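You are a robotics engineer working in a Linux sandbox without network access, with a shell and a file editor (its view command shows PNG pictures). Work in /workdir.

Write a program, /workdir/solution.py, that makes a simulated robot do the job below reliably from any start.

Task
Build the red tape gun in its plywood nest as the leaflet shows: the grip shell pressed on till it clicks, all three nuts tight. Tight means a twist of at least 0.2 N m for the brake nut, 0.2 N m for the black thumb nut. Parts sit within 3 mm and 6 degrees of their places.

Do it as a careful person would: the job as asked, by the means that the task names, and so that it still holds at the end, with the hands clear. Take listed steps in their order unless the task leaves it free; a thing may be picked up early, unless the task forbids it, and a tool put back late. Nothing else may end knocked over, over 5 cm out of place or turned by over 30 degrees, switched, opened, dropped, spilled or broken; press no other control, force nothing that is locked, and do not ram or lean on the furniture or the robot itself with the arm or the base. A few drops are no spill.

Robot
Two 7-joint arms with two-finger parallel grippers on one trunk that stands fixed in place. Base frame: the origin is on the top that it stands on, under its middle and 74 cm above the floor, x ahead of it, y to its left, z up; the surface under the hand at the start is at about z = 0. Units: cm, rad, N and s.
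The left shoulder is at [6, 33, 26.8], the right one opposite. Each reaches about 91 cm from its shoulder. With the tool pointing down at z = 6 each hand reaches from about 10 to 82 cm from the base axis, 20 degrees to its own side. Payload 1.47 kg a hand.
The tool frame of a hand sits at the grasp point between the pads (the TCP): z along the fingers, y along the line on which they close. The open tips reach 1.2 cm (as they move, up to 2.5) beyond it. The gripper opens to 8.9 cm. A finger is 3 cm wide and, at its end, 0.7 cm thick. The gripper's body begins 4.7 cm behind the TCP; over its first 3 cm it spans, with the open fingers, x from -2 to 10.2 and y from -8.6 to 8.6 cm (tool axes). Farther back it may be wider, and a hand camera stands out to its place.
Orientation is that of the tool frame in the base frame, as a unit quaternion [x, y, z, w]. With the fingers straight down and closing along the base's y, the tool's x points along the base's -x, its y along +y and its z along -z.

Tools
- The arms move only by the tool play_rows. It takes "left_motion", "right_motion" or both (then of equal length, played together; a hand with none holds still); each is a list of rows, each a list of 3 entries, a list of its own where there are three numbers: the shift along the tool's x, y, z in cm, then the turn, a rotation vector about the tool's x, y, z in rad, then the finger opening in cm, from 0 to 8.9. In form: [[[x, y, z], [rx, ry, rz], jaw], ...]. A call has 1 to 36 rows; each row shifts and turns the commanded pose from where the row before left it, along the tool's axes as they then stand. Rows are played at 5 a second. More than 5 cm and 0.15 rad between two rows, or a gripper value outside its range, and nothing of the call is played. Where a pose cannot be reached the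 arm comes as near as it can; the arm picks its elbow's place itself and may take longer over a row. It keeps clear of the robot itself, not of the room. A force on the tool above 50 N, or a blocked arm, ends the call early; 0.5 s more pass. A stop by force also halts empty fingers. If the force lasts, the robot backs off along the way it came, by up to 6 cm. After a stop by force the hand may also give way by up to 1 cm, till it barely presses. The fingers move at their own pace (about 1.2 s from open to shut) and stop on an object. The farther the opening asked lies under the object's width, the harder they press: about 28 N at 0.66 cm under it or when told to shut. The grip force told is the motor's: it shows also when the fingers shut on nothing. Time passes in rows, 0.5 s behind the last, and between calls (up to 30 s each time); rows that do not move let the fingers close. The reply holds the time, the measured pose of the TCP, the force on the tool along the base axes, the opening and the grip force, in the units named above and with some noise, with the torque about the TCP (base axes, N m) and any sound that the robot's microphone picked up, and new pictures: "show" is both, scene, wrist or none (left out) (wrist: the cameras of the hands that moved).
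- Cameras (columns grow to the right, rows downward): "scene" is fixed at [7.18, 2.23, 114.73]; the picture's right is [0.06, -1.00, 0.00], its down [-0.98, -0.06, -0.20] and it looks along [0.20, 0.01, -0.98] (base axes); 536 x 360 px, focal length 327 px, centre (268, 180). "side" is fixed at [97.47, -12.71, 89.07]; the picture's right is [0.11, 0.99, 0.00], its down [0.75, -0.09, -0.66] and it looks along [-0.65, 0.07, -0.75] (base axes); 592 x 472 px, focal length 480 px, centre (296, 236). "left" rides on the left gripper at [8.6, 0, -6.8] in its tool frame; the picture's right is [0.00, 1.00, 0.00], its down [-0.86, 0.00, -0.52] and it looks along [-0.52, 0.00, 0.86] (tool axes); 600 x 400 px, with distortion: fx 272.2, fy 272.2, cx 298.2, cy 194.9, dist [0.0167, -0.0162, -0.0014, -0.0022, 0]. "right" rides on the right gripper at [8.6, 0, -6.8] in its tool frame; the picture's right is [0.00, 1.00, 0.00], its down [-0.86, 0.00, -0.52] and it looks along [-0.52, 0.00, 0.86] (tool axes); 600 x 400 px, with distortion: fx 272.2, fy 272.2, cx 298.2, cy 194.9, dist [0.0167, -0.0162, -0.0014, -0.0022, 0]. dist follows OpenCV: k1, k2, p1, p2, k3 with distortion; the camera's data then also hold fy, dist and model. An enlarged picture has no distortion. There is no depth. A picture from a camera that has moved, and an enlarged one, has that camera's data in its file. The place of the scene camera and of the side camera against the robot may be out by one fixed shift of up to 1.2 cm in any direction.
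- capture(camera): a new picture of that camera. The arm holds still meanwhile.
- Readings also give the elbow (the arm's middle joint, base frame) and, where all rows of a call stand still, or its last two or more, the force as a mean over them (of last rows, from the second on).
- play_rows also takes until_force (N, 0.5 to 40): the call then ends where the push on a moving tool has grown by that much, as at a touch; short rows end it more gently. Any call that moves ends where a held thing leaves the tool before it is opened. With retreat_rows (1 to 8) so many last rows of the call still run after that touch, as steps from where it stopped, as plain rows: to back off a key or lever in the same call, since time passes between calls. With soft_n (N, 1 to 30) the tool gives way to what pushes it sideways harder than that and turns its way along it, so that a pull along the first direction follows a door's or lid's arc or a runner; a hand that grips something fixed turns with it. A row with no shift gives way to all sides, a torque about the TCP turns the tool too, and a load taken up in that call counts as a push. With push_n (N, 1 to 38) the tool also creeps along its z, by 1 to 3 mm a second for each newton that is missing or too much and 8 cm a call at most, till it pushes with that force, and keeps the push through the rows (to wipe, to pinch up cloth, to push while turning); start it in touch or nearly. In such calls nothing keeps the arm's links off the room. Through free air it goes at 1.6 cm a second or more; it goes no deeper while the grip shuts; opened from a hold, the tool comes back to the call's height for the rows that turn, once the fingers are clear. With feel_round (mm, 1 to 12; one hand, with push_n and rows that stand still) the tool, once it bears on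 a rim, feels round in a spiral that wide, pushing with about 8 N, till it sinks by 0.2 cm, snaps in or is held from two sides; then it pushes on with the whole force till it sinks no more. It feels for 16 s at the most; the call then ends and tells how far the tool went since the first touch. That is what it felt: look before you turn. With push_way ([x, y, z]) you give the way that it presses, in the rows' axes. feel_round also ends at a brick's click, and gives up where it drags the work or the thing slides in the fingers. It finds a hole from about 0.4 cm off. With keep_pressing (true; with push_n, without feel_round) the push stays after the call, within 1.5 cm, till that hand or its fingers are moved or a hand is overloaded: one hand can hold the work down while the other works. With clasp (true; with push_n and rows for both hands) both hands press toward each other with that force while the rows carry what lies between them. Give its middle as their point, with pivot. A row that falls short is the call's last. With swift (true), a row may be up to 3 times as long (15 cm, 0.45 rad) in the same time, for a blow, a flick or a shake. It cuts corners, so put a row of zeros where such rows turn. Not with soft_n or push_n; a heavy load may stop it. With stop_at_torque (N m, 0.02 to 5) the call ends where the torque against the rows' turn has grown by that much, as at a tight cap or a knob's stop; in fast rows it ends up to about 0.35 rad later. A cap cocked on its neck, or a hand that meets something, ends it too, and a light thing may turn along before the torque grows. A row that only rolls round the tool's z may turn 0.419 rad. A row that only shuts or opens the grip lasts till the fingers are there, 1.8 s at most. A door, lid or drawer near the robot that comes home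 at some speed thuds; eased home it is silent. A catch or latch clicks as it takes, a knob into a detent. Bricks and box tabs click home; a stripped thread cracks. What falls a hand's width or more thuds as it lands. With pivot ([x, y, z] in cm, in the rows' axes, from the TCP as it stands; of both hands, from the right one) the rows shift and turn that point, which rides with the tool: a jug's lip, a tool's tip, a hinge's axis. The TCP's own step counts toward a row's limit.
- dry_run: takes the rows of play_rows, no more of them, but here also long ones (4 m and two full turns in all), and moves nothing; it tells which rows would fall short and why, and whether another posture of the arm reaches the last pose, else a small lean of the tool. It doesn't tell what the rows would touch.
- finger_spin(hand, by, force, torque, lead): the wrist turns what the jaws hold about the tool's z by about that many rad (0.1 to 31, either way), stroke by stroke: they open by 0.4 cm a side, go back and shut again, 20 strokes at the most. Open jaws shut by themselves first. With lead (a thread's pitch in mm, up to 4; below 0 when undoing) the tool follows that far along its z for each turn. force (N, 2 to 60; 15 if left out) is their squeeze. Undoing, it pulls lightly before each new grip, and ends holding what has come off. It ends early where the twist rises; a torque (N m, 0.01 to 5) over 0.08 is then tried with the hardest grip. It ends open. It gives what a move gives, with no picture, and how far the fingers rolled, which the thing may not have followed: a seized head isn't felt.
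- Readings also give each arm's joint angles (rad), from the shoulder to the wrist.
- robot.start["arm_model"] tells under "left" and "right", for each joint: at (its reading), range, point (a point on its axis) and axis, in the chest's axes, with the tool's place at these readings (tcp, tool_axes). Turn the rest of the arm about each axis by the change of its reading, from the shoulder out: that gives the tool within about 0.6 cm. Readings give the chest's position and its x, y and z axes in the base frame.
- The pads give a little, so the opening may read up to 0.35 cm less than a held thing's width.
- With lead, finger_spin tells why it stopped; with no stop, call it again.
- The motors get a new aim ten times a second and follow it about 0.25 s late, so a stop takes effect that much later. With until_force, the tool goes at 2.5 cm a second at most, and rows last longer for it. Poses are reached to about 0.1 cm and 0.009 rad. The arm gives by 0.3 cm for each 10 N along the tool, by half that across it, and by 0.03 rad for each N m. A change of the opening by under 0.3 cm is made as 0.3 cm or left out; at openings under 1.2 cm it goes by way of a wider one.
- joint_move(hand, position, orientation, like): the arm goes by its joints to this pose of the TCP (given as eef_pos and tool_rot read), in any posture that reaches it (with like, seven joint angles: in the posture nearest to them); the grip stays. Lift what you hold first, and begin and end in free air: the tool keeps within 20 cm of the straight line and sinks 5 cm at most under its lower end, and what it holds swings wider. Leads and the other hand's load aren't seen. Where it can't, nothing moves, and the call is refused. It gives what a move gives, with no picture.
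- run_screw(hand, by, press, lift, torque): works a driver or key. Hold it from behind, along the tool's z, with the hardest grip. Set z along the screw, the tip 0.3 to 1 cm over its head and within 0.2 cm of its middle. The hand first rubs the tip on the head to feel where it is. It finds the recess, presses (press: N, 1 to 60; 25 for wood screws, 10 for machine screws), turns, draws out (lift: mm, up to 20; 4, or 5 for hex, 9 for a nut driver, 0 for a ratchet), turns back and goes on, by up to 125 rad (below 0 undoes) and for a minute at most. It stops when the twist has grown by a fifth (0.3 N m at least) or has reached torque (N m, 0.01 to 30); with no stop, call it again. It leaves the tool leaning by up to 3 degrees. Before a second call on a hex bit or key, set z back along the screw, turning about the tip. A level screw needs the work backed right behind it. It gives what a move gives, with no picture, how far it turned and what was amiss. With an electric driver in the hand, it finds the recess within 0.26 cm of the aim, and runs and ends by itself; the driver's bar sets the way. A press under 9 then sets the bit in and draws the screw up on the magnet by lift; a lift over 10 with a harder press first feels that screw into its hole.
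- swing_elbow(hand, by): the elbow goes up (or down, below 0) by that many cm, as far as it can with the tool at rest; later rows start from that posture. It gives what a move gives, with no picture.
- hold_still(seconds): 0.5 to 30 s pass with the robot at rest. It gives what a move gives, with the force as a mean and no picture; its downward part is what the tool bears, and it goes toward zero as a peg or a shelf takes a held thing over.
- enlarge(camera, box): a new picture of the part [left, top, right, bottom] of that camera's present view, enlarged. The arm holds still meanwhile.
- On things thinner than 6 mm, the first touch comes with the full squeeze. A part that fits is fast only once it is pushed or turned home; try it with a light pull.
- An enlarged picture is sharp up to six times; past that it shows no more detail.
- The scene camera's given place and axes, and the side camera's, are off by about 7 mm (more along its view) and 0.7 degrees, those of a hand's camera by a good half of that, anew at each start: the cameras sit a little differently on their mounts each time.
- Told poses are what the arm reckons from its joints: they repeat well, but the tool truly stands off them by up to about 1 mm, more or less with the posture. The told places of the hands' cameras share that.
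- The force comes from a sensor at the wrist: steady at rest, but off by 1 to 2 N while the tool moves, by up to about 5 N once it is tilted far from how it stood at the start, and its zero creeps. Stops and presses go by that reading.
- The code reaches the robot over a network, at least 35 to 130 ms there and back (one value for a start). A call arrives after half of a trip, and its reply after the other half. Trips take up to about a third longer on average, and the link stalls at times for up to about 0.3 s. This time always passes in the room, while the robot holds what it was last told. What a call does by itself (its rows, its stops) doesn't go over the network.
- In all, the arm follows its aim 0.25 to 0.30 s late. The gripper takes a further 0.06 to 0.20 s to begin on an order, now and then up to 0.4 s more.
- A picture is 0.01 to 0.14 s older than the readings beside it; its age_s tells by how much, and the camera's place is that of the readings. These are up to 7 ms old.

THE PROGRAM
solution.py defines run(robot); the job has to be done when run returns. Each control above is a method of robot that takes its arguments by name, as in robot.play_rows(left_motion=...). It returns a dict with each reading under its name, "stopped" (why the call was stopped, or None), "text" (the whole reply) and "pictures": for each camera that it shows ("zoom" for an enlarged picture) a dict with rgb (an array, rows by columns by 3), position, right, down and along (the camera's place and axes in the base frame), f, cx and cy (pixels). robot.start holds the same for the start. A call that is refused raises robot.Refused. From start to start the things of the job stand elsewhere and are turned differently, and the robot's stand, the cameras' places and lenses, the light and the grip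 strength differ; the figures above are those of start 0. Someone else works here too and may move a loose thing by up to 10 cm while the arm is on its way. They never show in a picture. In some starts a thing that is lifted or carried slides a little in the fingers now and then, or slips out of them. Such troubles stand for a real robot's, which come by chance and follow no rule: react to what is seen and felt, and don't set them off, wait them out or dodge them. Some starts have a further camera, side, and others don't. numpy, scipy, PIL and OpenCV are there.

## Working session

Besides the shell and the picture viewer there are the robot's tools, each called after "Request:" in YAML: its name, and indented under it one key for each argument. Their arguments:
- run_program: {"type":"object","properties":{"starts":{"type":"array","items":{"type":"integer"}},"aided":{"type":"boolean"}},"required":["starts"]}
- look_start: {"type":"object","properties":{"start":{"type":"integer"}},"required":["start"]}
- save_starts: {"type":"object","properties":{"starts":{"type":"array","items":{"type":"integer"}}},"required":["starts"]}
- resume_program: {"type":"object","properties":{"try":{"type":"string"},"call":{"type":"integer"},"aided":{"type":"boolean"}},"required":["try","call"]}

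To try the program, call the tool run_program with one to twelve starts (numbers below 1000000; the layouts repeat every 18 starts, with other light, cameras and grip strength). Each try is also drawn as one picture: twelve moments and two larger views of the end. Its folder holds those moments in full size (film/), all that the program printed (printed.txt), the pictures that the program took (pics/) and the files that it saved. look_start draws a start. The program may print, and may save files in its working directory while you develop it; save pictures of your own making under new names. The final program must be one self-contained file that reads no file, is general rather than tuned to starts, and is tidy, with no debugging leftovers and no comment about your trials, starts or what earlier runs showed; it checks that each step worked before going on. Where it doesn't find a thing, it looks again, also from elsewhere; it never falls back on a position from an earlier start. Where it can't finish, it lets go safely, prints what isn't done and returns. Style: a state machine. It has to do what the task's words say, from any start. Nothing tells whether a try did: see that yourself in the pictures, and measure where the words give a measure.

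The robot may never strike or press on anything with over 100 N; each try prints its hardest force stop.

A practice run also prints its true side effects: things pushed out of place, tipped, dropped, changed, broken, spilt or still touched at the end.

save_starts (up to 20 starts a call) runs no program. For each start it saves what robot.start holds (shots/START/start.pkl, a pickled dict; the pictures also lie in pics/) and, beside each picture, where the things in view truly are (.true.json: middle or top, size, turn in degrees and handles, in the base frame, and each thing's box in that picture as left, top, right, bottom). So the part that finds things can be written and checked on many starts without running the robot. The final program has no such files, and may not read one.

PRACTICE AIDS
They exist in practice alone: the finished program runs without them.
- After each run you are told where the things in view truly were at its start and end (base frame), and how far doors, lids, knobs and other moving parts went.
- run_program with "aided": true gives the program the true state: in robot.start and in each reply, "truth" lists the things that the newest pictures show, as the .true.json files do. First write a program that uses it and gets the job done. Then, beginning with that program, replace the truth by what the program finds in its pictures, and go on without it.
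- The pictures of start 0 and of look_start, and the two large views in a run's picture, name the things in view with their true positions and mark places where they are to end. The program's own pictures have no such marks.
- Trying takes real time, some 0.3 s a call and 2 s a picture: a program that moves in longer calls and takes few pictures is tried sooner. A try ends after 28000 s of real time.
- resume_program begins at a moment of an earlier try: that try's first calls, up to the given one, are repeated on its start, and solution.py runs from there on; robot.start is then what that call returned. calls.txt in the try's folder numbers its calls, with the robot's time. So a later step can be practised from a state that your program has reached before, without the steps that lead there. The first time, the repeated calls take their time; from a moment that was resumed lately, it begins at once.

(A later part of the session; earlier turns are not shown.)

```bash
cd /workdir; ls; ls dev dev/src; wc -l dev/src/*.py
```

```text
all_truth.txt
dev
pics
runs
shots
show.py
solution.py
start0
dev:
big.pkl
build.py
calls.py
cams9.pkl
exp
guide_pose.pkl
kin_test.py
lib.py
logger.py
m_frame.py
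m_frame2.py
m_frame3.py
m_frame4.py
m_p2.py
m_parts.py
mains
meas.py
mont.py
pio.py
poses.pkl
rv.py
src
src_016
src_019
src_023
stats.py
sub.py
sv.py
t_big.py
t_chain.py
t_drop.py
t_frame.py
t_guide.py
t_parts.py
t_plan.py
t_seed.py
t_stats.py
t_sum.py
x0.py
xf.npy
xf2.npy

dev/src:
10_geom.py
20_frame.py
25_parts.py
30_view.py
35_fit.py
37_search.py
40_arm.py
50_bench.py
55_grasp.py
60_finder.py
70_job.py
   222 dev/src/10_geom.py
    47 dev/src/20_frame.py
   266 dev/src/25_parts.py
   158 dev/src/30_view.py
    38 dev/src/35_fit.py
   119 dev/src/37_search.py
   199 dev/src/40_arm.py
   159 dev/src/50_bench.py
   167 dev/src/55_grasp.py
   209 dev/src/60_finder.py
   526 dev/src/70_job.py
  2110 total
```

```bash
cd /workdir; cat dev/src/70_job.py
```

```text
# ---------------------------------------------------------------- the job, as a state machine

HOVER = 7.0
MOST_TROUBLES, MOST_APPROACHES, MOST_REMEDIES = 8, 14, 3
IN_HAND = (0.12, 0.04, 0.04, 0.008, 0.02, 0.015)
SLID_IN_HAND = (0.6, 0.06, 0.6, 0.02, 0.25, 0.03)
ON_PIN = (0.08, 0.08, 0.3, 0.02, 0.02, 0.15)
SNAP_FORCE, NUDGE_FORCE, NUT_TORQUE = 46.0, 8.0, 0.32
THREAD_LENGTH = 0.55


@dataclass
class Step:
    """A part's seat in the frame's axes and the height of its underside when it first meets the frame.

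    straddle is the opening at which the fingertips can press on the part; a nut has a pitch (mm).
    """
    kind: Kind
    seat: np.ndarray
    entry: float
    straddle: float = 0.0
    pitch: float = 0.0

    @property
    def height(self):
        return self.seat[2, 3]

    @property
    def is_fastened(self):
        return self.kind is SHELL or self.pitch > 0.0


def on_pins(pins, height):
    return shift(*pins[0], height) @ turn(z=math.atan2(*np.subtract(pins[1], pins[0])[::-1]))


STEPS = (
    Step(SHELL, shift(*GRIP_MIDDLE, GRIP_TOP + 0.05) @ turn(z=math.pi / 2), 3.5),
    Step(WIPER, on_pins(WIPER_PINS, NEST_TOP - 0.05), THIN_PIN_TOP),
    Step(GUIDE, on_pins(GUIDE_PINS, FRAME_TOP), THIN_PIN_TOP),
    Step(ROLLER, shift(*ROLLER_PIN, FRAME_TOP), ROLLER_PIN_TOP, 1.2),
    *(Step(SLEEVE, shift(*post, FRAME_TOP), POST_TOP, 0.9) for post in POSTS),
    Step(PLATE, shift(*ROLLER_PIN, 6.4), POST_TOP, 1.5),
    *(Step(THUMB_NUT, shift(*post, 6.7), POST_TOP, pitch=1.0) for post in POSTS),
    Step(PAD, shift(*SPINDLE, FRAME_TOP), SPINDLE_TOP, 1.5),
    Step(HUB, shift(*SPINDLE, 1.6), SPINDLE_TOP, 1.3),
    Step(ROLL, shift(*SPINDLE, 1.75), 4.55),
    Step(SPRING, shift(*SPINDLE, 5.6), SPINDLE_TOP, 1.05),
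    Step(WASHER, shift(*SPINDLE, 6.8), SPINDLE_TOP, 1.2),
    Step(BRAKE_NUT, shift(*SPINDLE, 7.2), SPINDLE_TOP, pitch=1.25),
)


def around(thing, margin):
    return np.vstack([thing.corners + margin * way for way in (*np.eye(3), *-np.eye(3))])


class Job:
    """Each state is a method that gives the next state.

    Once:      start, find_frame, calibrate, take_stock
    Each part: choose_part, (seek), approach, locate, grasp, (set_down), carry, align, engage, lower, let_go,
               inspect, (snap, tighten, loosen, nudge)
    Otherwise: recover, give_up, finish, report
    """

    def __init__(self, robot):
        self.robot, self.bench = robot, Bench(robot)
        self.finder = Finder(self.bench)
        self.is_stocked, self.done, self.doubts = False, 0, []
        self.arm = self.pick = self.landing = self.after_grasp = None
        self.begin_step(None)

    def begin_step(self, part):
        self.part, self.failed_picks = part, []
        self.troubles = self.approaches = self.remedies = 0
        self.is_placed = self.is_fast = False

    @property
    def step(self):
        return STEPS[self.done]

    @property
    def frame(self):
        return self.finder.frame

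    @property
    def seat(self):
        return self.frame.where @ self.landing.where

    # ---- getting to know the bench

    def start(self):
        for arm in self.bench.arms:
            arm.follow([shift(-3.0, 0.0, HIGH_HEIGHT - arm.tool[2, 3]) @ arm.tool])
        return self.find_frame

    def find_frame(self):
        self.finder.find_frame(self.troubles)
        return self.calibrate

    def calibrate(self):
        for arm in self.bench.by_nearness(self.frame.centre):
            if not arm.calibrated:
                self.finder.calibrate(arm, self.troubles)
        return self.take_stock

    def take_stock(self):
        self.finder.take_stock()
        if self.finder.missing() and self.finder.rounds < 3:
            return self.take_stock
        self.is_stocked = True
        return self.choose_part

    # ---- fetching a part

    def choose_part(self):
        if self.done == len(STEPS):
            return self.finish
        self.begin_step(next((part for part in self.finder.loose if part.kind is self.step.kind), None))
        return self.approach if self.part else self.seek

    def seek(self):
        """Look for a part that is not where it was, or that has not shown yet."""
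        finder, kind = self.finder, self.step.kind
        if not self.part:
            finder.take_stock()
            self.part = next((part for part in finder.loose if part.kind is kind), None)
        elif not finder.find_again(self.part):
            raise Trouble(f"the {kind.name} was not found again")
        if not self.part:
            raise Trouble(f"the {kind.name} was not found")
        self.is_placed = False
        return self.approach

    def fitters(self):
        """The arms that may put the part on: those that are neither folded up nor stretched out there, if any."""
        seat = self.frame.where @ self.step.seat
        arms = self.bench.by_nearness(seat[:, 3])
        return [arm for arm in arms if 24.0 < arm.polar(seat)[0] < 71.0] or arms

    def seatings(self, arm, pick):
        is_fit = pick.grip.exact and arm in self.fitters()
        rests = turned_alike(self.step.kind, self.frame.where @ self.step.seat) if is_fit else ()
        return landings(self.bench, arm, self.part, pick.grip, pick.hold, rests, MOST_DROP)

    def plans(self):
        """Picks, each with its arm and the state to follow it: straight to the seat, or by way of the table."""
        part = self.part
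        arms = self.bench.by_nearness(part.centre, self.frame.centre)
        options = functools.lru_cache(maxsize=None)(functools.partial(picks, self.bench, part=part))

        def leaves_it(grade):
            return lambda _, pick: table_rest(part.kind, pick.grip, pick.hold)[0] == grade

        stages = [(self.carry, self.seatings, SLOPES[:1]), (self.set_down, leaves_it(STANDS), SLOPES),
                  (self.carry, self.seatings, SLOPES[1:])]
        stages += [(self.set_down, leaves_it(grade), SLOPES) for grade in (RIGHTS_ITSELF, LIES_ON_SIDE, LIES_ANYHOW)]
        for state, suits, choices in stages:
            for slopes, arm in itertools.product(choices, arms):
                untried = (pick for pick in options(arm, slopes=slopes) if not self.has_failed(arm, pick))
                for pick in itertools.islice((pick for pick in untried if suits(arm, pick)), 4):
                    yield arm, pick, state

    def has_failed(self, arm, pick):
        return any(taker is arm and distance(pick.tool, tool) < 0.4 and angle_between(pick.tool, tool) < 0.2
                   for taker, tool in self.failed_picks)

    def approach(self):
        self.approaches += 1
        if self.approaches > MOST_APPROACHES:
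            return self.give_up
        for arm, pick, state in self.plans():
            self.bench.call_on(arm)
            arm.jaw = pick.opening
            self.failed_picks.append((arm, pick.tool))
            has_arrived = self.bench.travel(arm, backed_off(pick.tool, HOVER), [pick.tool])
            self.failed_picks.pop()
            if has_arrived:
                self.arm, self.pick, self.after_grasp, self.is_placed = arm, pick, state, False
                self.part.where = pick.tool @ pick.hold
                return self.locate
        self.failed_picks.clear()
        raise Trouble(f"no hand can take the {self.part.kind.name}")

    def clear_height(self):
        """How far above its grasp the hand's tips are clear of the part."""
        tips = Thing(gripper(round(self.pick.opening, 1)), self.pick.tool).corners[:, 2].min()
        return self.part.corners[:, 2].max() + 1.0 - tips

    def locate(self):
        """Look at the part from the hover and again from just above it: it may have been moved."""
        arm, part = self.arm, self.part
        for is_near in (False, True):
            if is_near:
                arm.move([backed_off(self.pick.tool, self.clear_height())])
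            view = self.bench.view(arm, around(part, 1.2))
            where, score = fit(part.kind, part.where, [view], STANDING, (0.3, 0.2, 0.1, 0.05, 0.03))
            if score < 0.5 * part.kind.clarity:
                return self.seek
            part.where, old = where, self.pick
            self.pick = plan_pick(self.bench, arm, part, where, old.grip, old.tilt, old.aside, margin=0.1)
            if not self.pick:
                self.pick = old
                self.failed_picks.append((arm, old.tool))
                return self.approach
        return self.grasp

    def check_grip(self):
        if not self.is_gripping():
            raise Trouble(f"the {self.part.kind.name} is not between the fingers")

    def is_gripping(self):
        return -0.45 < self.arm.width - self.pick.grip.width < 0.25

    def grasp(self):
        arm, part, pick = self.arm, self.part, self.pick
        self.failed_picks.append((arm, pick.tool))
        arm.move([backed_off(pick.tool, self.clear_height() - 0.5)])
        arm.follow([pick.tool], step=0.4, until_force=5.0)
        missed = place(inverse(arm.tool), pick.tool[:3, 3])
        if np.linalg.norm(missed) > 0.3:
            raise Trouble(f"the fingers met something on their way to the {part.kind.name}")
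        pick.hold = shift(missed[0], 0.0, missed[2]) @ pick.hold
        arm.set_jaw(0.0)
        self.check_grip()
        self.failed_picks.pop()
        arm.load, arm.hold, arm.heard = part, pick.hold, ""
        arm.rise(HOVER)
        return self.after_grasp

    def sight_load(self):
        """See how the part lies in the hand, where it may have slid; gives the view and whether it was seen."""
        self.check_grip()
        arm, part = self.arm, self.part
        view = self.bench.view(arm, np.vstack([around(part, 0.8), part.corners - 2.0 * UP]))
        expected = arm.tool @ self.pick.hold
        where, score = fit(part.kind, expected, [view], IN_HAND, (0.12, 0.07, 0.04, 0.025), arm.tool)
        slid, better = fit(part.kind, expected, [view], SLID_IN_HAND, (0.4, 0.25, 0.12, 0.07, 0.04, 0.025), arm.tool)
        is_seen = max(score, better) > 0.4 * part.kind.clarity
        if is_seen and better > score + 0.08:
            where, self.pick.hold = slid, inverse(arm.tool) @ slid
        if is_seen:
            arm.hold, part.where = inverse(arm.tool) @ where, where
        return view, is_seen

    def release(self):
        self.arm.load = None
        self.arm.set_jaw(self.pick.grip.width + RELEASE_PLAY)
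        self.arm.rise(HOVER)

    def landings_aside(self):
        """Where to leave the part: upright if the hold allows it, or else so that the next pick can stand it up."""
        bench, finder, arm, part, grip = self.bench, self.finder, self.arm, self.part, self.pick.grip
        handy = functools.partial(landings, bench, arm, part, grip, arm.hold, most_drop=MOST_DROP_ON_TABLE + 0.1)
        grade, rest = table_rest(part.kind, grip, arm.hold)
        (_, right), (_, left) = finder.area
        area = ((14.0, right + 6.0), (58.0, left - 6.0))
        radius = part.kind.radius * (1.0 if grade == STANDS else 1.4)
        takers = [arm] if arm in self.fitters() else [arm, self.fitters()[0]]
        on_table = [[shift(*spot) @ turn(z=yaw) @ rest for yaw in np.arange(16) * FULL_TURN / 16]
                    for spot in bench.free_spots(takers, area, radius, self.frame.centre)[:12]]
        if grade == LIES_ON_SIDE:
            choices = on_table[:6:2]
            if part.kind in (WIPER, GUIDE):
                choices += [ledge_rests(bench, part, rest, finder.board, BOARD_OUTLINE, BOARD_TOP),
                            ledge_rests(bench, part, rest, finder.nest, NEST_OUTLINE, NEST_TOP)]
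            for rests in choices:
                useful = (landing for landing in handy(rests) if can_be_stood_up(bench, part.kind, landing.where))
                yield from itertools.islice(useful, 3)
        for rests in on_table:
            yield from handy(rests)[:3]

    def put_aside(self):
        """Leave the part on a free spot; false if there is no way."""
        arm = self.arm
        self.sight_load()
        for landing in self.landings_aside():
            tool = backed_off(landing.where @ inverse(arm.hold), landing.drop)
            if self.bench.travel(arm, shift(z=1.5) @ tool, [tool]):
                arm.follow([shift(z=-0.1) @ tool], step=0.2, until_force=3.0)
                self.release()
                self.part.where = landing.where
                return True
        return False

    def set_down(self):
        """Put the part down, to take it anew."""
        if not self.put_aside():
            raise Trouble(f"there is no free spot for the {self.part.kind.name}")
        return self.approach if lean(self.part.where) < 0.01 and not self.troubles else self.seek

    # ---- putting a part on

    def carry(self):
        arm = self.arm
        for landing in self.seatings(arm, self.pick)[:6]:
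            tool = landing.where @ inverse(arm.hold)
            hover = shift(z=self.step.entry + 2.0 - self.step.height) @ tool
            if self.bench.travel(arm, hover, [shift(z=landing.drop) @ tool]):
                self.landing = Landing(inverse(self.frame.where) @ landing.where, landing.drop)
                return self.align
        return self.set_down

    def align(self):
        """Bring the part just above its pin, by pictures of both: the frame has play in its pocket."""
        arm, entry = self.arm, self.step.entry
        for gaps in ((1.2, 0.7), (0.3,)):
            close, is_seen = self.sight_load()
            if not is_seen:
                raise Trouble(f"the {self.part.kind.name} does not show as it should in the hand")
            self.finder.follow_frame([close, self.bench.view(arm, self.frame.corners)])
            for gap in gaps:
                arm.move([shift(z=entry + gap - self.seat[2, 3]) @ self.seat @ inverse(arm.hold)])
        return self.engage

    def sink(self, underside, step, force):
        """Move the part straight toward this height till it meets something; gives the height reached."""
        arm = self.arm
        arm.follow([shift(z=underside - (arm.aim @ arm.hold)[2, 3]) @ arm.aim], step=step, until_force=force)
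        self.check_grip()
        return self.part.where[2, 3]

    def engage(self):
        step = self.step
        if self.sink(max(step.height, step.entry - 0.7), 0.15, 3.5) > step.entry - 0.3:
            self.arm.feel_for_hole(3.0)
        self.sight_load()
        if self.part.where[2, 3] > step.entry - 0.3 or lean(self.part.where) > 0.15:
            raise Trouble(f"the {step.kind.name} did not go on")
        return self.lower

    def lower(self):
        """Take the part down as far as the fingers can go; it may catch where a thread ends."""
        step = self.step
        goal = step.height + (THREAD_LENGTH if step.pitch else self.landing.drop)
        for attempt in range(4):
            reached = self.sink(goal, 0.3, 5.0)
            if reached < goal + (0.6 if step.is_fastened else 0.3) or attempt == 3:
                break
            if attempt == 2:
                self.arm.feel_for_hole(1.5)
            else:
                self.sink(min(step.entry - 0.3, reached + 0.3), 0.3, 5.0)
        return self.let_go

    def let_go(self):
        self.is_placed = True
        self.release()
        return self.inspect

    # ---- checking a part, and making it fast

    def sight_placed(self):
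        """Find the part at any height on its pin, from two sides or more; false if it is not there."""
        part, step, seat = self.part, self.step, self.seat
        part.where, toward = seat, heading(self.arm.tool)
        points = np.vstack([around(part, 1.2), part.corners + (step.entry - step.height) * UP])
        views = []
        for sides in ((0.0, 1.6), (-1.6, 0.8)):
            looks = (self.bench.look(self.arm, points, 8.0 + np.ptp(points[:, 2]) / 2, toward + side, 0.66)
                     for side in sides)
            views += filter(None, looks)
            trials = [(0.0, None)]
            for above in np.arange(0.0, step.entry - step.height + 0.1, 0.45):
                where, score = fit(part.kind, shift(z=above) @ seat, views, ON_PIN, (0.2, 0.1, 0.05, 0.03))
                if np.linalg.norm((where - seat)[:2, 3]) < 0.4 and where[2, 3] > seat[2, 3] - 0.3:
                    trials.append((score * (0.9 if above else 1.0), where))
            score, where = max(trials, key=lambda trial: trial[0])
            if score > 0.45 * part.kind.clarity:
                part.where = where
                return True
        return False

    def inspect(self):
        step = self.step
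        if not self.sight_placed() and not self.is_fast:
            return self.seek
        is_home = self.part.where[2, 3] < self.seat[2, 3] + 0.25 and lean(self.part.where) < 0.08
        if is_home and self.is_fast == step.is_fastened:
            return self.next_part
        self.remedies += 1
        if self.remedies > MOST_REMEDIES and self.is_fast:
            self.doubts.append(f"the {step.kind.name} is fast, but seems to sit too high")
            return self.next_part
        if step.pitch:
            return self.give_up if self.remedies > MOST_REMEDIES else self.loosen if self.is_fast else self.tighten
        if self.remedies > MOST_REMEDIES:
            self.remedies = 0
            return self.approach
        return self.snap if step.kind is SHELL else self.nudge

    def go_above(self, tools, opening):
        """Take the hand above the handiest of these poses; gives that pose."""
        bench, arm = self.bench, self.arm
        arm.jaw = opening
        tools = [tool for tool in tools if is_likely_in_reach(arm, tool)]
        for tool in sorted(tools, key=lambda tool: strain(bench, arm, tool, opening, (self.part,)))[:4]:
            above = self.step.entry + 1.5 + fingertip(opening) - tool[2, 3]
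            if bench.travel(arm, shift(z=max(2.5, above)) @ tool, [tool]):
                return tool
        raise Trouble(f"the hand found no way to the {self.part.kind.name}")

    def touch_top(self, along, force):
        """Bring the fingertips down on the part, along from its grip, till they push with this force."""
        part, step = self.part, self.step
        spot = part.kind.grips[0].axes[:2, 3] + (along, 0.0)
        top = place(part.where, (*spot, 2 * part.kind.middle[2])) + fingertip(step.straddle) * UP
        ways = [heading(self.seat @ grip.axes) for grip in part.kind.grips if grip.exact]
        tool = self.go_above([pointing_down(top, way) for way in ways], step.straddle)
        self.arm.follow([shift(z=self.seat[2, 3] - part.where[2, 3] - 0.2) @ tool], step=0.25, until_force=force)

    def nudge(self):
        self.touch_top(0.0, NUDGE_FORCE)
        self.arm.rise(HOVER)
        return self.inspect

    def snap(self):
        """Press on the shell ever harder till it clicks: in its middle, or else over one of its studs."""
        arm = self.arm
        self.touch_top((0.0, STUD_SPAN, -STUD_SPAN)[self.remedies - 1], 5.0)
        arm.heard = "" if self.is_fast else arm.heard
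        for _ in range(14):
            if "snap" in arm.heard or arm.force[2] > SNAP_FORCE:
                break
            deeper = min(0.3, 0.035 * (SNAP_FORCE + 1.5 - arm.force[2]))
            arm.play([shift(*(0.01 * arm.force[:2]), -deeper) @ arm.aim] * 3)
        self.is_fast = self.is_fast or "snap" in arm.heard
        arm.rise(HOVER)
        return self.inspect

    def straddle_nut(self):
        """Set the open fingers round the nut on its thread; gives the tool's pose."""
        grip = self.part.kind.grips[0]
        tcp = place(self.part.where, grasp_of(grip)[:3, 3]) + 0.15 * UP
        tool = self.go_above([pointing_down(tcp, way) for way in np.arange(12) * FULL_TURN / 12], grip.width + 1.2)
        self.arm.follow([tool], step=0.4, until_force=5.0)
        if distance(self.arm.tool, tool) > 0.4:
            raise Trouble(f"the fingers met something on their way to the {self.part.kind.name}")
        return tool

    def tighten(self):
        arm, step = self.arm, self.step
        tool = self.straddle_nut()
        lowest = tool[2, 3] + self.seat[2, 3] - self.part.where[2, 3] + 0.2
        for _ in range(5):
            reply = arm.read(self.robot.finger_spin(hand=arm.hand, by=20.0, force=20.0, torque=NUT_TORQUE,
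                                                    lead=step.pitch))
            self.is_fast = "rose to the torque" in (reply["stopped"] or "")
            if self.is_fast:
                break
            arm.move([pointing_down((*tool[:2, 3], max(lowest, arm.tool[2, 3])), heading(arm.tool))])
        arm.rise(HOVER)
        return self.inspect

    def loosen(self):
        """Back off a nut that got tight before it was home, so that it can start afresh."""
        self.straddle_nut()
        self.is_fast = False
        self.arm.read(self.robot.finger_spin(hand=self.arm.hand, by=-12.0, force=40.0, lead=-self.step.pitch))
        self.arm.set_jaw(self.arm.jaw)
        self.arm.rise(HOVER)
        return self.inspect

    def next_part(self):
        self.finder.loose.remove(self.part)
        self.part.where = self.seat
        self.done += 1
        return self.choose_part

    # ---- troubles, and the end

    def after_trouble(self, state, trouble):
        print(f"Trouble in {state.__name__}: {trouble}")
        self.troubles += 1
        if state in (self.give_up, self.finish):
            return self.finish if state == self.give_up else self.report
        if self.troubles > MOST_TROUBLES:
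            return self.give_up
        return self.recover if self.is_stocked else state

    def recover(self):
        """Lift the hand clear, and go on from what it holds."""
        arm = self.bench.working
        if arm.load and not self.is_gripping():
            arm.load.where, arm.load = shift(z=-arm.load.corners[:, 2].min()) @ arm.load.where, None
        if not arm.load:
            arm.set_jaw(max(arm.jaw, self.pick.opening if self.pick else 0.0))
        arm.follow([backed_off(arm.tool, np.clip(CRUISE_HEIGHT - arm.tool[2, 3], 0.0, HOVER))], step=1.5)
        self.bench.step_out(arm)
        if arm.load:
            return self.carry if self.troubles % 2 else self.set_down
        return self.inspect if self.is_placed else self.seek

    def give_up(self):
        """Put down what is held, where it does no harm."""
        arm = self.bench.working
        if arm and arm.load:
            arm.follow([shift(z=HOVER) @ arm.tool], step=1.0)
            if not (self.is_gripping() and self.put_aside()):
                arm.follow([shift(z=-arm.load.corners[:, 2].min()) @ arm.tool], step=0.5, until_force=4.0)
                self.release()
        return self.finish

    def finish(self):
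        for arm in self.bench.arms:
            self.bench.park(arm)
        return self.report

    def report(self):
        missing = [step.kind.name for step in STEPS[self.done:]]
        print(f"Not done, still to fit: {', '.join(missing)}." if missing else "The tape gun is built.")
        for doubt in self.doubts:
            print(f"In doubt: {doubt}.")


def run(robot):
    job = Job(robot)
    state = job.start
    while state:
        try:
            state = state()
        except (Trouble, robot.Refused) as trouble:
            state = job.after_trouble(state, trouble)
```

```bash
cd /workdir; cat dev/src/40_arm.py dev/src/50_bench.py
```

```text
# ---------------------------------------------------------------- the arms

OPEN = 8.9
CAMERA_MOUNT = shift(8.66, 0.0, -6.77) @ turn(y=-0.5436) @ turn(z=math.pi / 2)
ROWS_PER_CALL = 36
WIND_OFFSET = 0.25
SHOULDER_HEIGHT, UPPER_ARM, FOREARM, WRIST_OFFSET, WRIST_SPAN = 26.8, 29.8, 35.1, 7.6, 24.5
FOREARM_CRANK, LEAST_BEND = 0.22, 0.25


class Trouble(Exception):
    """Something did not go as planned; the text says what."""


def fingertip(opening):
    """How far the tips reach beyond the TCP."""
    return float(np.interp(opening, (0.0, 2.6, 3.6, 5.0, 7.0, OPEN), (2.5, 2.52, 2.46, 2.31, 1.89, 1.23)))


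@functools.lru_cache(maxsize=None)
def gripper(opening, with_camera=True):
    """The gripper at this opening, in the tool's axes."""
    tip, half, shape = fingertip(opening), opening / 2, Shape()
    finger = ((1.5, 0.0, 0.7, 4.0, 0.0), (0.9, 0.7, 1.25, 4.0, 0.85), (1.5, 0.1, 1.5, 5.2, 3.8),
              (1.1, 0.5, 4.15, 10.0, 5.2))
    for side, (wide, inner, outer, back, front) in itertools.product((-1, 1), finger):
        outline = rectangle(-wide, wide, *sorted((side * (half + inner), side * (half + outer))))
        shape.block(outline, tip - back, tip - front)
    shape.block(rectangle(-2.4, 2.4, -5.0, 5.0), -8.0, -4.4)
    if with_camera:
        shape.block(rectangle(2.0, 11.5, -2.3, 2.3), -12.0, -5.6).block(rectangle(-5.6, 4.0, -5.0, 5.0), -17.0, -7.8)
    return Kind("gripper", shape)


def pointing_down(position, toward):
    """The tool pose with the fingers straight down and the camera on the side of the heading toward."""
    return shift(*position) @ turn(z=toward) @ turn(x=math.pi)


def backed_off(tool, by):
    """The tool's pose drawn up as steeply as the pads can slide off what lies between them."""
    return shift(*(by * unit(UP - tool[2, 1] * tool[:3, 1]))) @ tool


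class Arm:
    """One arm with its gripper and its camera."""

    def __init__(self, robot, hand):
        self.robot, self.hand = robot, hand
        self.side = 1 if hand == "left" else -1
        self.shoulder = np.array([6.0, 33.0 * self.side])
        self.lens = robot.start["pictures"][hand]
        self.mount = CAMERA_MOUNT
        self.calibrated = False
        self.jaw = OPEN
        self.load, self.hold = None, None
        self.heard, self.way_back = "", []
        self.read(robot.start)

    def read(self, reply):
        rotation = Rotation.from_quat(reply[f"{self.hand}_tool_rot"]).as_matrix()
        self.tool = self.aim = pose(rotation, reply[f"{self.hand}_eef_pos"])
        self.heard += str(reply.get("heard", ""))
        self.width = reply[f"{self.hand}_gripper_width"]
        self.force = np.array(reply[f"{self.hand}_force"])
        *_, roll, bend, self.wrist_joint = reply[f"{self.hand}_joint angles"]
        self.is_flipped = abs(roll) > math.pi / 2 and bend < 0.0
        self.wind_offset = WIND_OFFSET + math.pi * self.is_flipped
        self.elbow_height = reply[f"{self.hand}_elbow"][2]
        if self.load:
            self.load.where = self.tool @ self.hold
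        return reply

    def polar(self, tool):
        """A pose as radius and bearing from the shoulder, height, and the angle of the last joint."""
        x, y = tool[:2, 3] - self.shoulder
        bearing = math.atan2(y, x)
        wind = wrap(self.side * (heading(tool) - bearing) + self.wind_offset)
        return np.array([math.hypot(x, y), bearing, tool[2, 3], wind])

    def discomfort(self, tool):
        """How far a pose has the wrist from where it suits the arm: 0 there, and 1 at about the limit of its reach."""
        wrist = place(tool, (0.0, 0.0, -WRIST_SPAN))
        span = np.linalg.norm(wrist - (*self.shoulder, SHOULDER_HEIGHT))
        from_other = np.linalg.norm(wrist[:2] - self.shoulder * [1, -1])
        return max(0.0, (25.0 - span) / 5.0, (span - 64.0) / 7.0, (22.0 - from_other) / 3.5)

    def bend(self, tool):
        """About the angle of the sixth joint: where that goes through zero, the wrist may flip over."""
        wrist = place(tool, (0.0, 0.0, -WRIST_SPAN)) - (*self.shoulder, SHOULDER_HEIGHT)
        slope = math.atan2(tool[2, 2], tool[:2, 2] @ unit(wrist[:2]))
        out, up = np.linalg.norm(wrist[:2]) + WRIST_OFFSET * math.sin(slope), wrist[2] - WRIST_OFFSET * math.cos(slope)
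        span = max(FOREARM - UPPER_ARM, math.hypot(out, up))
        cosine = (FOREARM ** 2 + span ** 2 - UPPER_ARM ** 2) / (2 * FOREARM * span)
        return math.atan2(up, out) - math.acos(min(1.0, cosine)) - FOREARM_CRANK - slope

    def eased(self, tool):
        """The pose with only as much of its tilt as leaves the wrist bent."""
        tools = [blend(tool, pointing_down(tool[:3, 3], heading(tool)), share) for share in np.linspace(0, 1, 6)]
        return next((tool for tool in tools if self.bend(tool) > LEAST_BEND), tools[-1])

    def arc(self, target, height, inside=None):
        """Waypoints up to height, round the shoulder (by way of the radius inside) and down to target."""
        start, end = self.polar(self.tool), self.polar(target)
        start[3] = self.wrist_joint + wrap(start[3] - self.wrist_joint)
        start[2], end[2] = max(start[2], height), max(end[2], height)
        tilts = [turn(z=-heading(tool)) @ pose(tool[:3, :3]) for tool in (self.tool, target)]
        count = math.ceil(max(1.0, abs(end[1] - start[1]) / 0.3, abs(end[3] - start[3]) / 0.8, 5 * bool(inside)))
        waypoints = []
        for share in np.linspace(0, 1, count + 1):
            radius, bearing, z, wind = start + share * (end - start)
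            if inside and 0 < share < 1:
                radius = inside
            position = self.shoulder + radius * np.array([math.cos(bearing), math.sin(bearing)])
            yaw = bearing + self.side * (wind - self.wind_offset)
            waypoints.append(shift(*position, z) @ turn(z=yaw) @ blend(*tilts, share))
        return [waypoints[0], *map(self.eased, waypoints), waypoints[-1], target]

    def rows(self, poses):
        return [[place(inverse(a), b[:3, 3]).tolist(), rotation_between(a, b).tolist(), self.jaw]
                for a, b in zip([self.aim] + poses, poses)]

    def reaches(self, waypoints):
        """Whether a dry run, in rows as fine as one call takes, gets through the waypoints."""
        paths = (in_steps([self.aim] + waypoints, 4.5 * scale, 0.14 * scale) for scale in (1.0, 1.5, 2.2, 3.3, 5.0))
        poses = next((path for path in paths if len(path) <= ROWS_PER_CALL), waypoints)
        try:
            reply = self.robot.dry_run(**{f"{self.hand}_motion": self.rows(poses)})
        except self.robot.Refused:
            return False
        return not any("fall short" in key for key in reply)

    def play(self, poses, **options):
        """One row to each pose; gives why the call ended early, if it did.

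        Rows are relative to the arm's aim, which is not told. It is kept here, and drawn toward the measured
        pose while nothing pushes the hand off it.
        """
        rows = {f"{self.hand}_motion": self.rows(poses)}
        reply = self.read(self.robot.play_rows(**rows, show="none", **options))
        stopped = reply["stopped"] or next((f"{key}: {reply[key]}" for key in reply if "out of reach" in key), None)
        if not stopped and np.linalg.norm(self.force) > 3.0:
            self.aim = poses[-1]
        elif not stopped and distance(self.tool, poses[-1]) < 0.2:
            self.aim = blend(poses[-1], self.tool, 0.3)
        return stopped

    def follow(self, waypoints, step=4.0, **options):
        """Move through the waypoints by at most step a row; gives why the move ended early, if it did."""
        poses = in_steps([self.aim] + waypoints, step, 0.14)
        poses += poses[-1:]
        for first in range(0, len(poses), ROWS_PER_CALL):
            stopped = self.play(poses[first:first + ROWS_PER_CALL], **options)
            if stopped:
                return stopped
        return None

    def move(self, waypoints, step=4.0):
        """Follow waypoints on which nothing is expected to be in the way."""
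        stopped = self.follow(waypoints, step)
        if stopped:
            raise Trouble(f"the {self.hand} arm was stopped on its way: {stopped}")

    def feel_for_hole(self, width):
        """Press the held part down lightly and feel round, width (mm) wide, till it sinks."""
        self.play([self.aim] * 2, push_n=5.0, feel_round=width, push_way=(-self.tool[2, :3]).tolist())
        self.aim = self.tool

    def rise(self, height):
        self.move([backed_off(self.tool, height)], step=1.5)

    def raise_elbow(self):
        if self.elbow_height < 54.0:
            self.read(self.robot.swing_elbow(hand=self.hand, by=56.0 - self.elbow_height))

    def unflip(self, tool):
        """Go to a pose in free air by the joints, which sets the wrist right."""
        _, bearing, _, _ = self.polar(tool)
        like = [-self.side * bearing, -0.15, 0.0, 1.8, 0.0, 1.5, wrap(self.side * (heading(tool) - bearing))]
        orientation = Rotation.from_matrix(tool[:3, :3]).as_quat().tolist()
        self.read(self.robot.joint_move(hand=self.hand, position=tool[:3, 3].tolist(), orientation=orientation,
                                        like=like))

    def set_jaw(self, opening):
        self.jaw = float(np.clip(opening, 0.0, OPEN))
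        self.play([self.aim] * 2)

    def picture(self, points):
        """An enlarged picture that takes in the points."""
        local = place(inverse(self.tool @ self.mount), points)
        pixels = [self.lens["cx"], self.lens["cy"]] + self.lens["f"] * local[:, :2] / np.maximum(local[:, 2:], 1.0)
        size = np.array(self.lens["rgb"].shape[1::-1], float)
        low, high = np.clip(pixels.min(0), 0, size), np.clip(pixels.max(0), 0, size)
        half = size / 2 * np.clip(((high - low) / size).max(), 1 / 6, 0.999)
        middle = np.clip((low + high) / 2, half, size - half)
        box = np.r_[middle - half, middle + half]
        return self.robot.enlarge(camera=self.hand, box=box.tolist())["pictures"]["zoom"]


# ---------------------------------------------------------------- the bench: known things, and moves among them

CRUISE_HEIGHT, HIGH_HEIGHT, CARRY_CLEARANCE = 18.0, 36.0, SPINDLE_TOP + 1.5
FOREARM_RADIUS, FOOT_RADIUS = 5.5, 6.4
RESTS = ((44.0, 1.2, HIGH_HEIGHT), (44.0, 0.9, HIGH_HEIGHT), (36.0, 0.6, HIGH_HEIGHT), (46.0, 1.2, 22.0))


def robot_stand():
    """The camera pole and the feet of the arms."""
    pole = Kind("pole", Shape(1.0).block(ring((0, 0), 5.3), 0.0, 6.0).block(ring((0, 0), 2.3, 8), 6.0, 60.0))
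    foot = Kind("arm foot", Shape(1.0).block(ring((0, 0), FOOT_RADIUS), 0.0, 30.0))
    return [Thing(pole, pose()), Thing(foot, shift(6.0, 33.0)), Thing(foot, shift(6.0, -33.0))]


class Bench:
    def __init__(self, robot):
        self.robot, self.arms = robot, [Arm(robot, hand) for hand in ("left", "right")]
        self.stand = robot_stand()
        self.things, self.zones = list(self.stand), []
        self.working = None

    @property
    def obstacles(self):
        return self.things + self.zones

    def clearance(self, mover, skip=()):
        """No more than the least gap between a thing and the others."""
        least, back = math.inf, inverse(mover.where)
        for thing in self.obstacles:
            apart = np.linalg.norm(thing.centre - mover.centre) - thing.kind.radius - mover.kind.radius
            if thing not in skip and apart < 2.0:
                relative, own, other = back @ thing.where, mover.kind.shape, thing.kind.shape
                least = min(least, own.gap(place(relative, other.skin)).min(),
                            other.gap(place(inverse(relative), own.corners)).min())
        return least

    def room(self, arm, tool, opening, skip=()):
        """The least gap between the things and the hand or the forearm, with the tool at this pose."""
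        inward = unit(np.r_[arm.shoulder - tool[:2, 3], 0.0])
        wrist = place(tool, (0.0, 0.0, -WRIST_SPAN))
        joints = np.array([place(tool, (0.0, 0.0, -19.0))] + [wrist + span * inward for span in (0, 7, 14)])
        forearm = min((thing.kind.shape.gap(place(inverse(thing.where), joints)).min()
                       for thing in self.obstacles if thing not in self.stand), default=math.inf)
        hand = Thing(gripper(round(opening, 1)), tool)
        return min(forearm - FOREARM_RADIUS, hand.corners[:, 2].min(), self.clearance(hand, (arm.load, *skip)))

    def is_free(self, arm, waypoints):
        for tool in in_steps(waypoints, 3.0, 0.3):
            if self.room(arm, tool, arm.jaw) < 1.0:
                return False
            if arm.load and self.clearance(Thing(arm.load.kind, tool @ arm.hold), (arm.load,)) < 0.8:
                return False
        return True

    def route(self, arm, target, then=()):
        """Waypoints to target that keep clear of everything and from where the poses then are in reach."""
        ways = [(CRUISE_HEIGHT, None), (CRUISE_HEIGHT, 30.0), (CRUISE_HEIGHT, 42.0), (HIGH_HEIGHT, None)]
        if arm.load:
            ways.insert(0, (CARRY_CLEARANCE + arm.tool[2, 3] - arm.load.corners[:, 2].min(), None))
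        for height, inside in ways:
            waypoints = arm.arc(target, height, inside)
            if self.is_free(arm, waypoints[:-1]) and arm.reaches(waypoints + list(then)):
                return waypoints
        return None

    def travel(self, arm, target, then=()):
        """Go to target if there is a way, and from there to the poses then."""
        self.call_on(arm)
        if arm.is_flipped and not arm.load:
            with contextlib.suppress(Trouble, self.robot.Refused):
                self.park(arm)
        waypoints = self.route(arm, target, then)
        if waypoints is None:
            return False
        arm.way_back = waypoints[-2::-1]
        arm.move(waypoints, step=3.0 if arm.load else 4.5)
        return True

    def park(self, arm):
        """Take an arm high up and out to its own side."""
        for attempt, (radius, bearing, height) in enumerate(2 * RESTS):
            if attempt == len(RESTS) and arm.way_back:
                arm.follow([shift(z=max(0.0, CRUISE_HEIGHT - tool[2, 3])) @ tool for tool in arm.way_back])
            bearing *= arm.side
            position = arm.shoulder + radius * np.array([math.cos(bearing), math.sin(bearing)])
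            rest = pointing_down((*position, height), bearing - 1.6 * arm.side)
            waypoints = self.route(arm, rest)
            if waypoints and not arm.follow(waypoints, step=4.5):
                arm.way_back = []
                if arm.is_flipped:
                    arm.unflip(shift(z=HIGH_HEIGHT - height) @ rest)
                return arm.raise_elbow()
        raise Trouble(f"the {arm.hand} arm found no way to its rest")

    def step_out(self, arm):
        """Take a hand that is close to one of the shoulders away from it, at its present height."""
        for foot in self.stand[1:]:
            away = (arm.tool[:3, 3] - foot.centre) * [1, 1, 0]
            tool = shift(*(6.0 * unit(away))) @ arm.tool
            if np.linalg.norm(away) < 23.0 and self.is_free(arm, [arm.tool, tool]):
                arm.follow([tool], step=1.5)

    def call_on(self, arm):
        """Make room for an arm to work."""
        if self.working is not arm:
            self.park(next(other for other in self.arms if other is not arm))
            self.working = arm

    def by_nearness(self, *points):
        """The arms, the one first that has the points in easier reach."""
        def effort(arm):
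            radii = [np.linalg.norm(point[:2] - arm.shoulder) for point in points]
            return max(max(radius - 45.0, 2 * (30.0 - radius)) for radius in radii) - 6.0 * (arm is self.working)
        return sorted(self.arms, key=effort)

    def view(self, arm, points):
        """A view of the points from where the arm is."""
        hand = Thing(gripper(round(arm.width, 1), with_camera=False), arm.tool)
        return View(arm.picture(points), arm.tool @ arm.mount, hand, self.things)

    def look(self, arm, points, height, toward, best_slant=0.38):
        """A view of the points from about the heading toward, with the TCP height above them, or None."""
        middle, options = points.mean(0), []
        marks = np.vstack([points, middle]) + 2.5 * UP
        others = [thing for thing in self.things if thing.kind.radius > 12.0 and thing.kind is not FRAME]
        for slant, aside in itertools.product((0.38, 0.52, 0.66), np.arange(-6, 6) * FULL_TURN / 12):
            way = np.array([math.cos(toward + aside), math.sin(toward + aside), 0.0])
            offset = (height - arm.mount[2, 3]) * math.tan(slant) - arm.mount[0, 3]
            tool = pointing_down(middle + height * UP + offset * way, toward + aside)
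            radius, _, _, wind = arm.polar(tool)
            hidden = 1.0 - in_sight(marks, place(tool, arm.mount[:3, 3]), others).mean()
            is_crowded = np.linalg.norm(tool[:2, 3] - arm.shoulder * [1, -1]) < 20.0
            if 14.0 < radius < 76.0 and abs(wind) < 2.9 and not is_crowded:
                stretch = max(0.0, 24.0 - radius, radius - 66.0) / 5
                options.append((abs(aside) + 3 * abs(slant - best_slant) + 3 * hidden + stretch, tool))
        options = (tool for _, tool in sorted(options, key=lambda option: option[0])
                   if self.room(arm, tool, arm.jaw) > 1.5)
        for tool in itertools.islice(options, 5):
            if self.travel(arm, tool):
                return self.view(arm, points)
        return None

    def look_with_either(self, points, height, toward, best_slant=0.38):
        for arm in self.by_nearness(points.mean(0)):
            view = self.look(arm, points, height, toward, best_slant)
            if view:
                return [view]
        return []

    def free_spots(self, arms, area, radius, near):
        """Spots on the table with room for a thing of this radius, the handiest for all these arms first."""
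        xs, ys = (np.arange(low, high, 3.0) for low, high in zip(*area))
        spots = np.array([(x, y, 0.5) for x in xs for y in ys])
        gaps = np.min([thing.kind.shape.gap(place(inverse(thing.where), spots)) for thing in self.obstacles], axis=0)
        costs = np.max([np.abs(np.linalg.norm(spots[:, :2] - arm.shoulder, axis=1) - 42.0) for arm in arms], axis=0)
        costs += 0.3 * np.linalg.norm(spots - near, axis=1) - 2.0 * np.minimum(gaps, radius + 7.0)
        return [spots[index] * [1, 1, 0] for index in np.argsort(costs) if gaps[index] > radius + 2.0]
```

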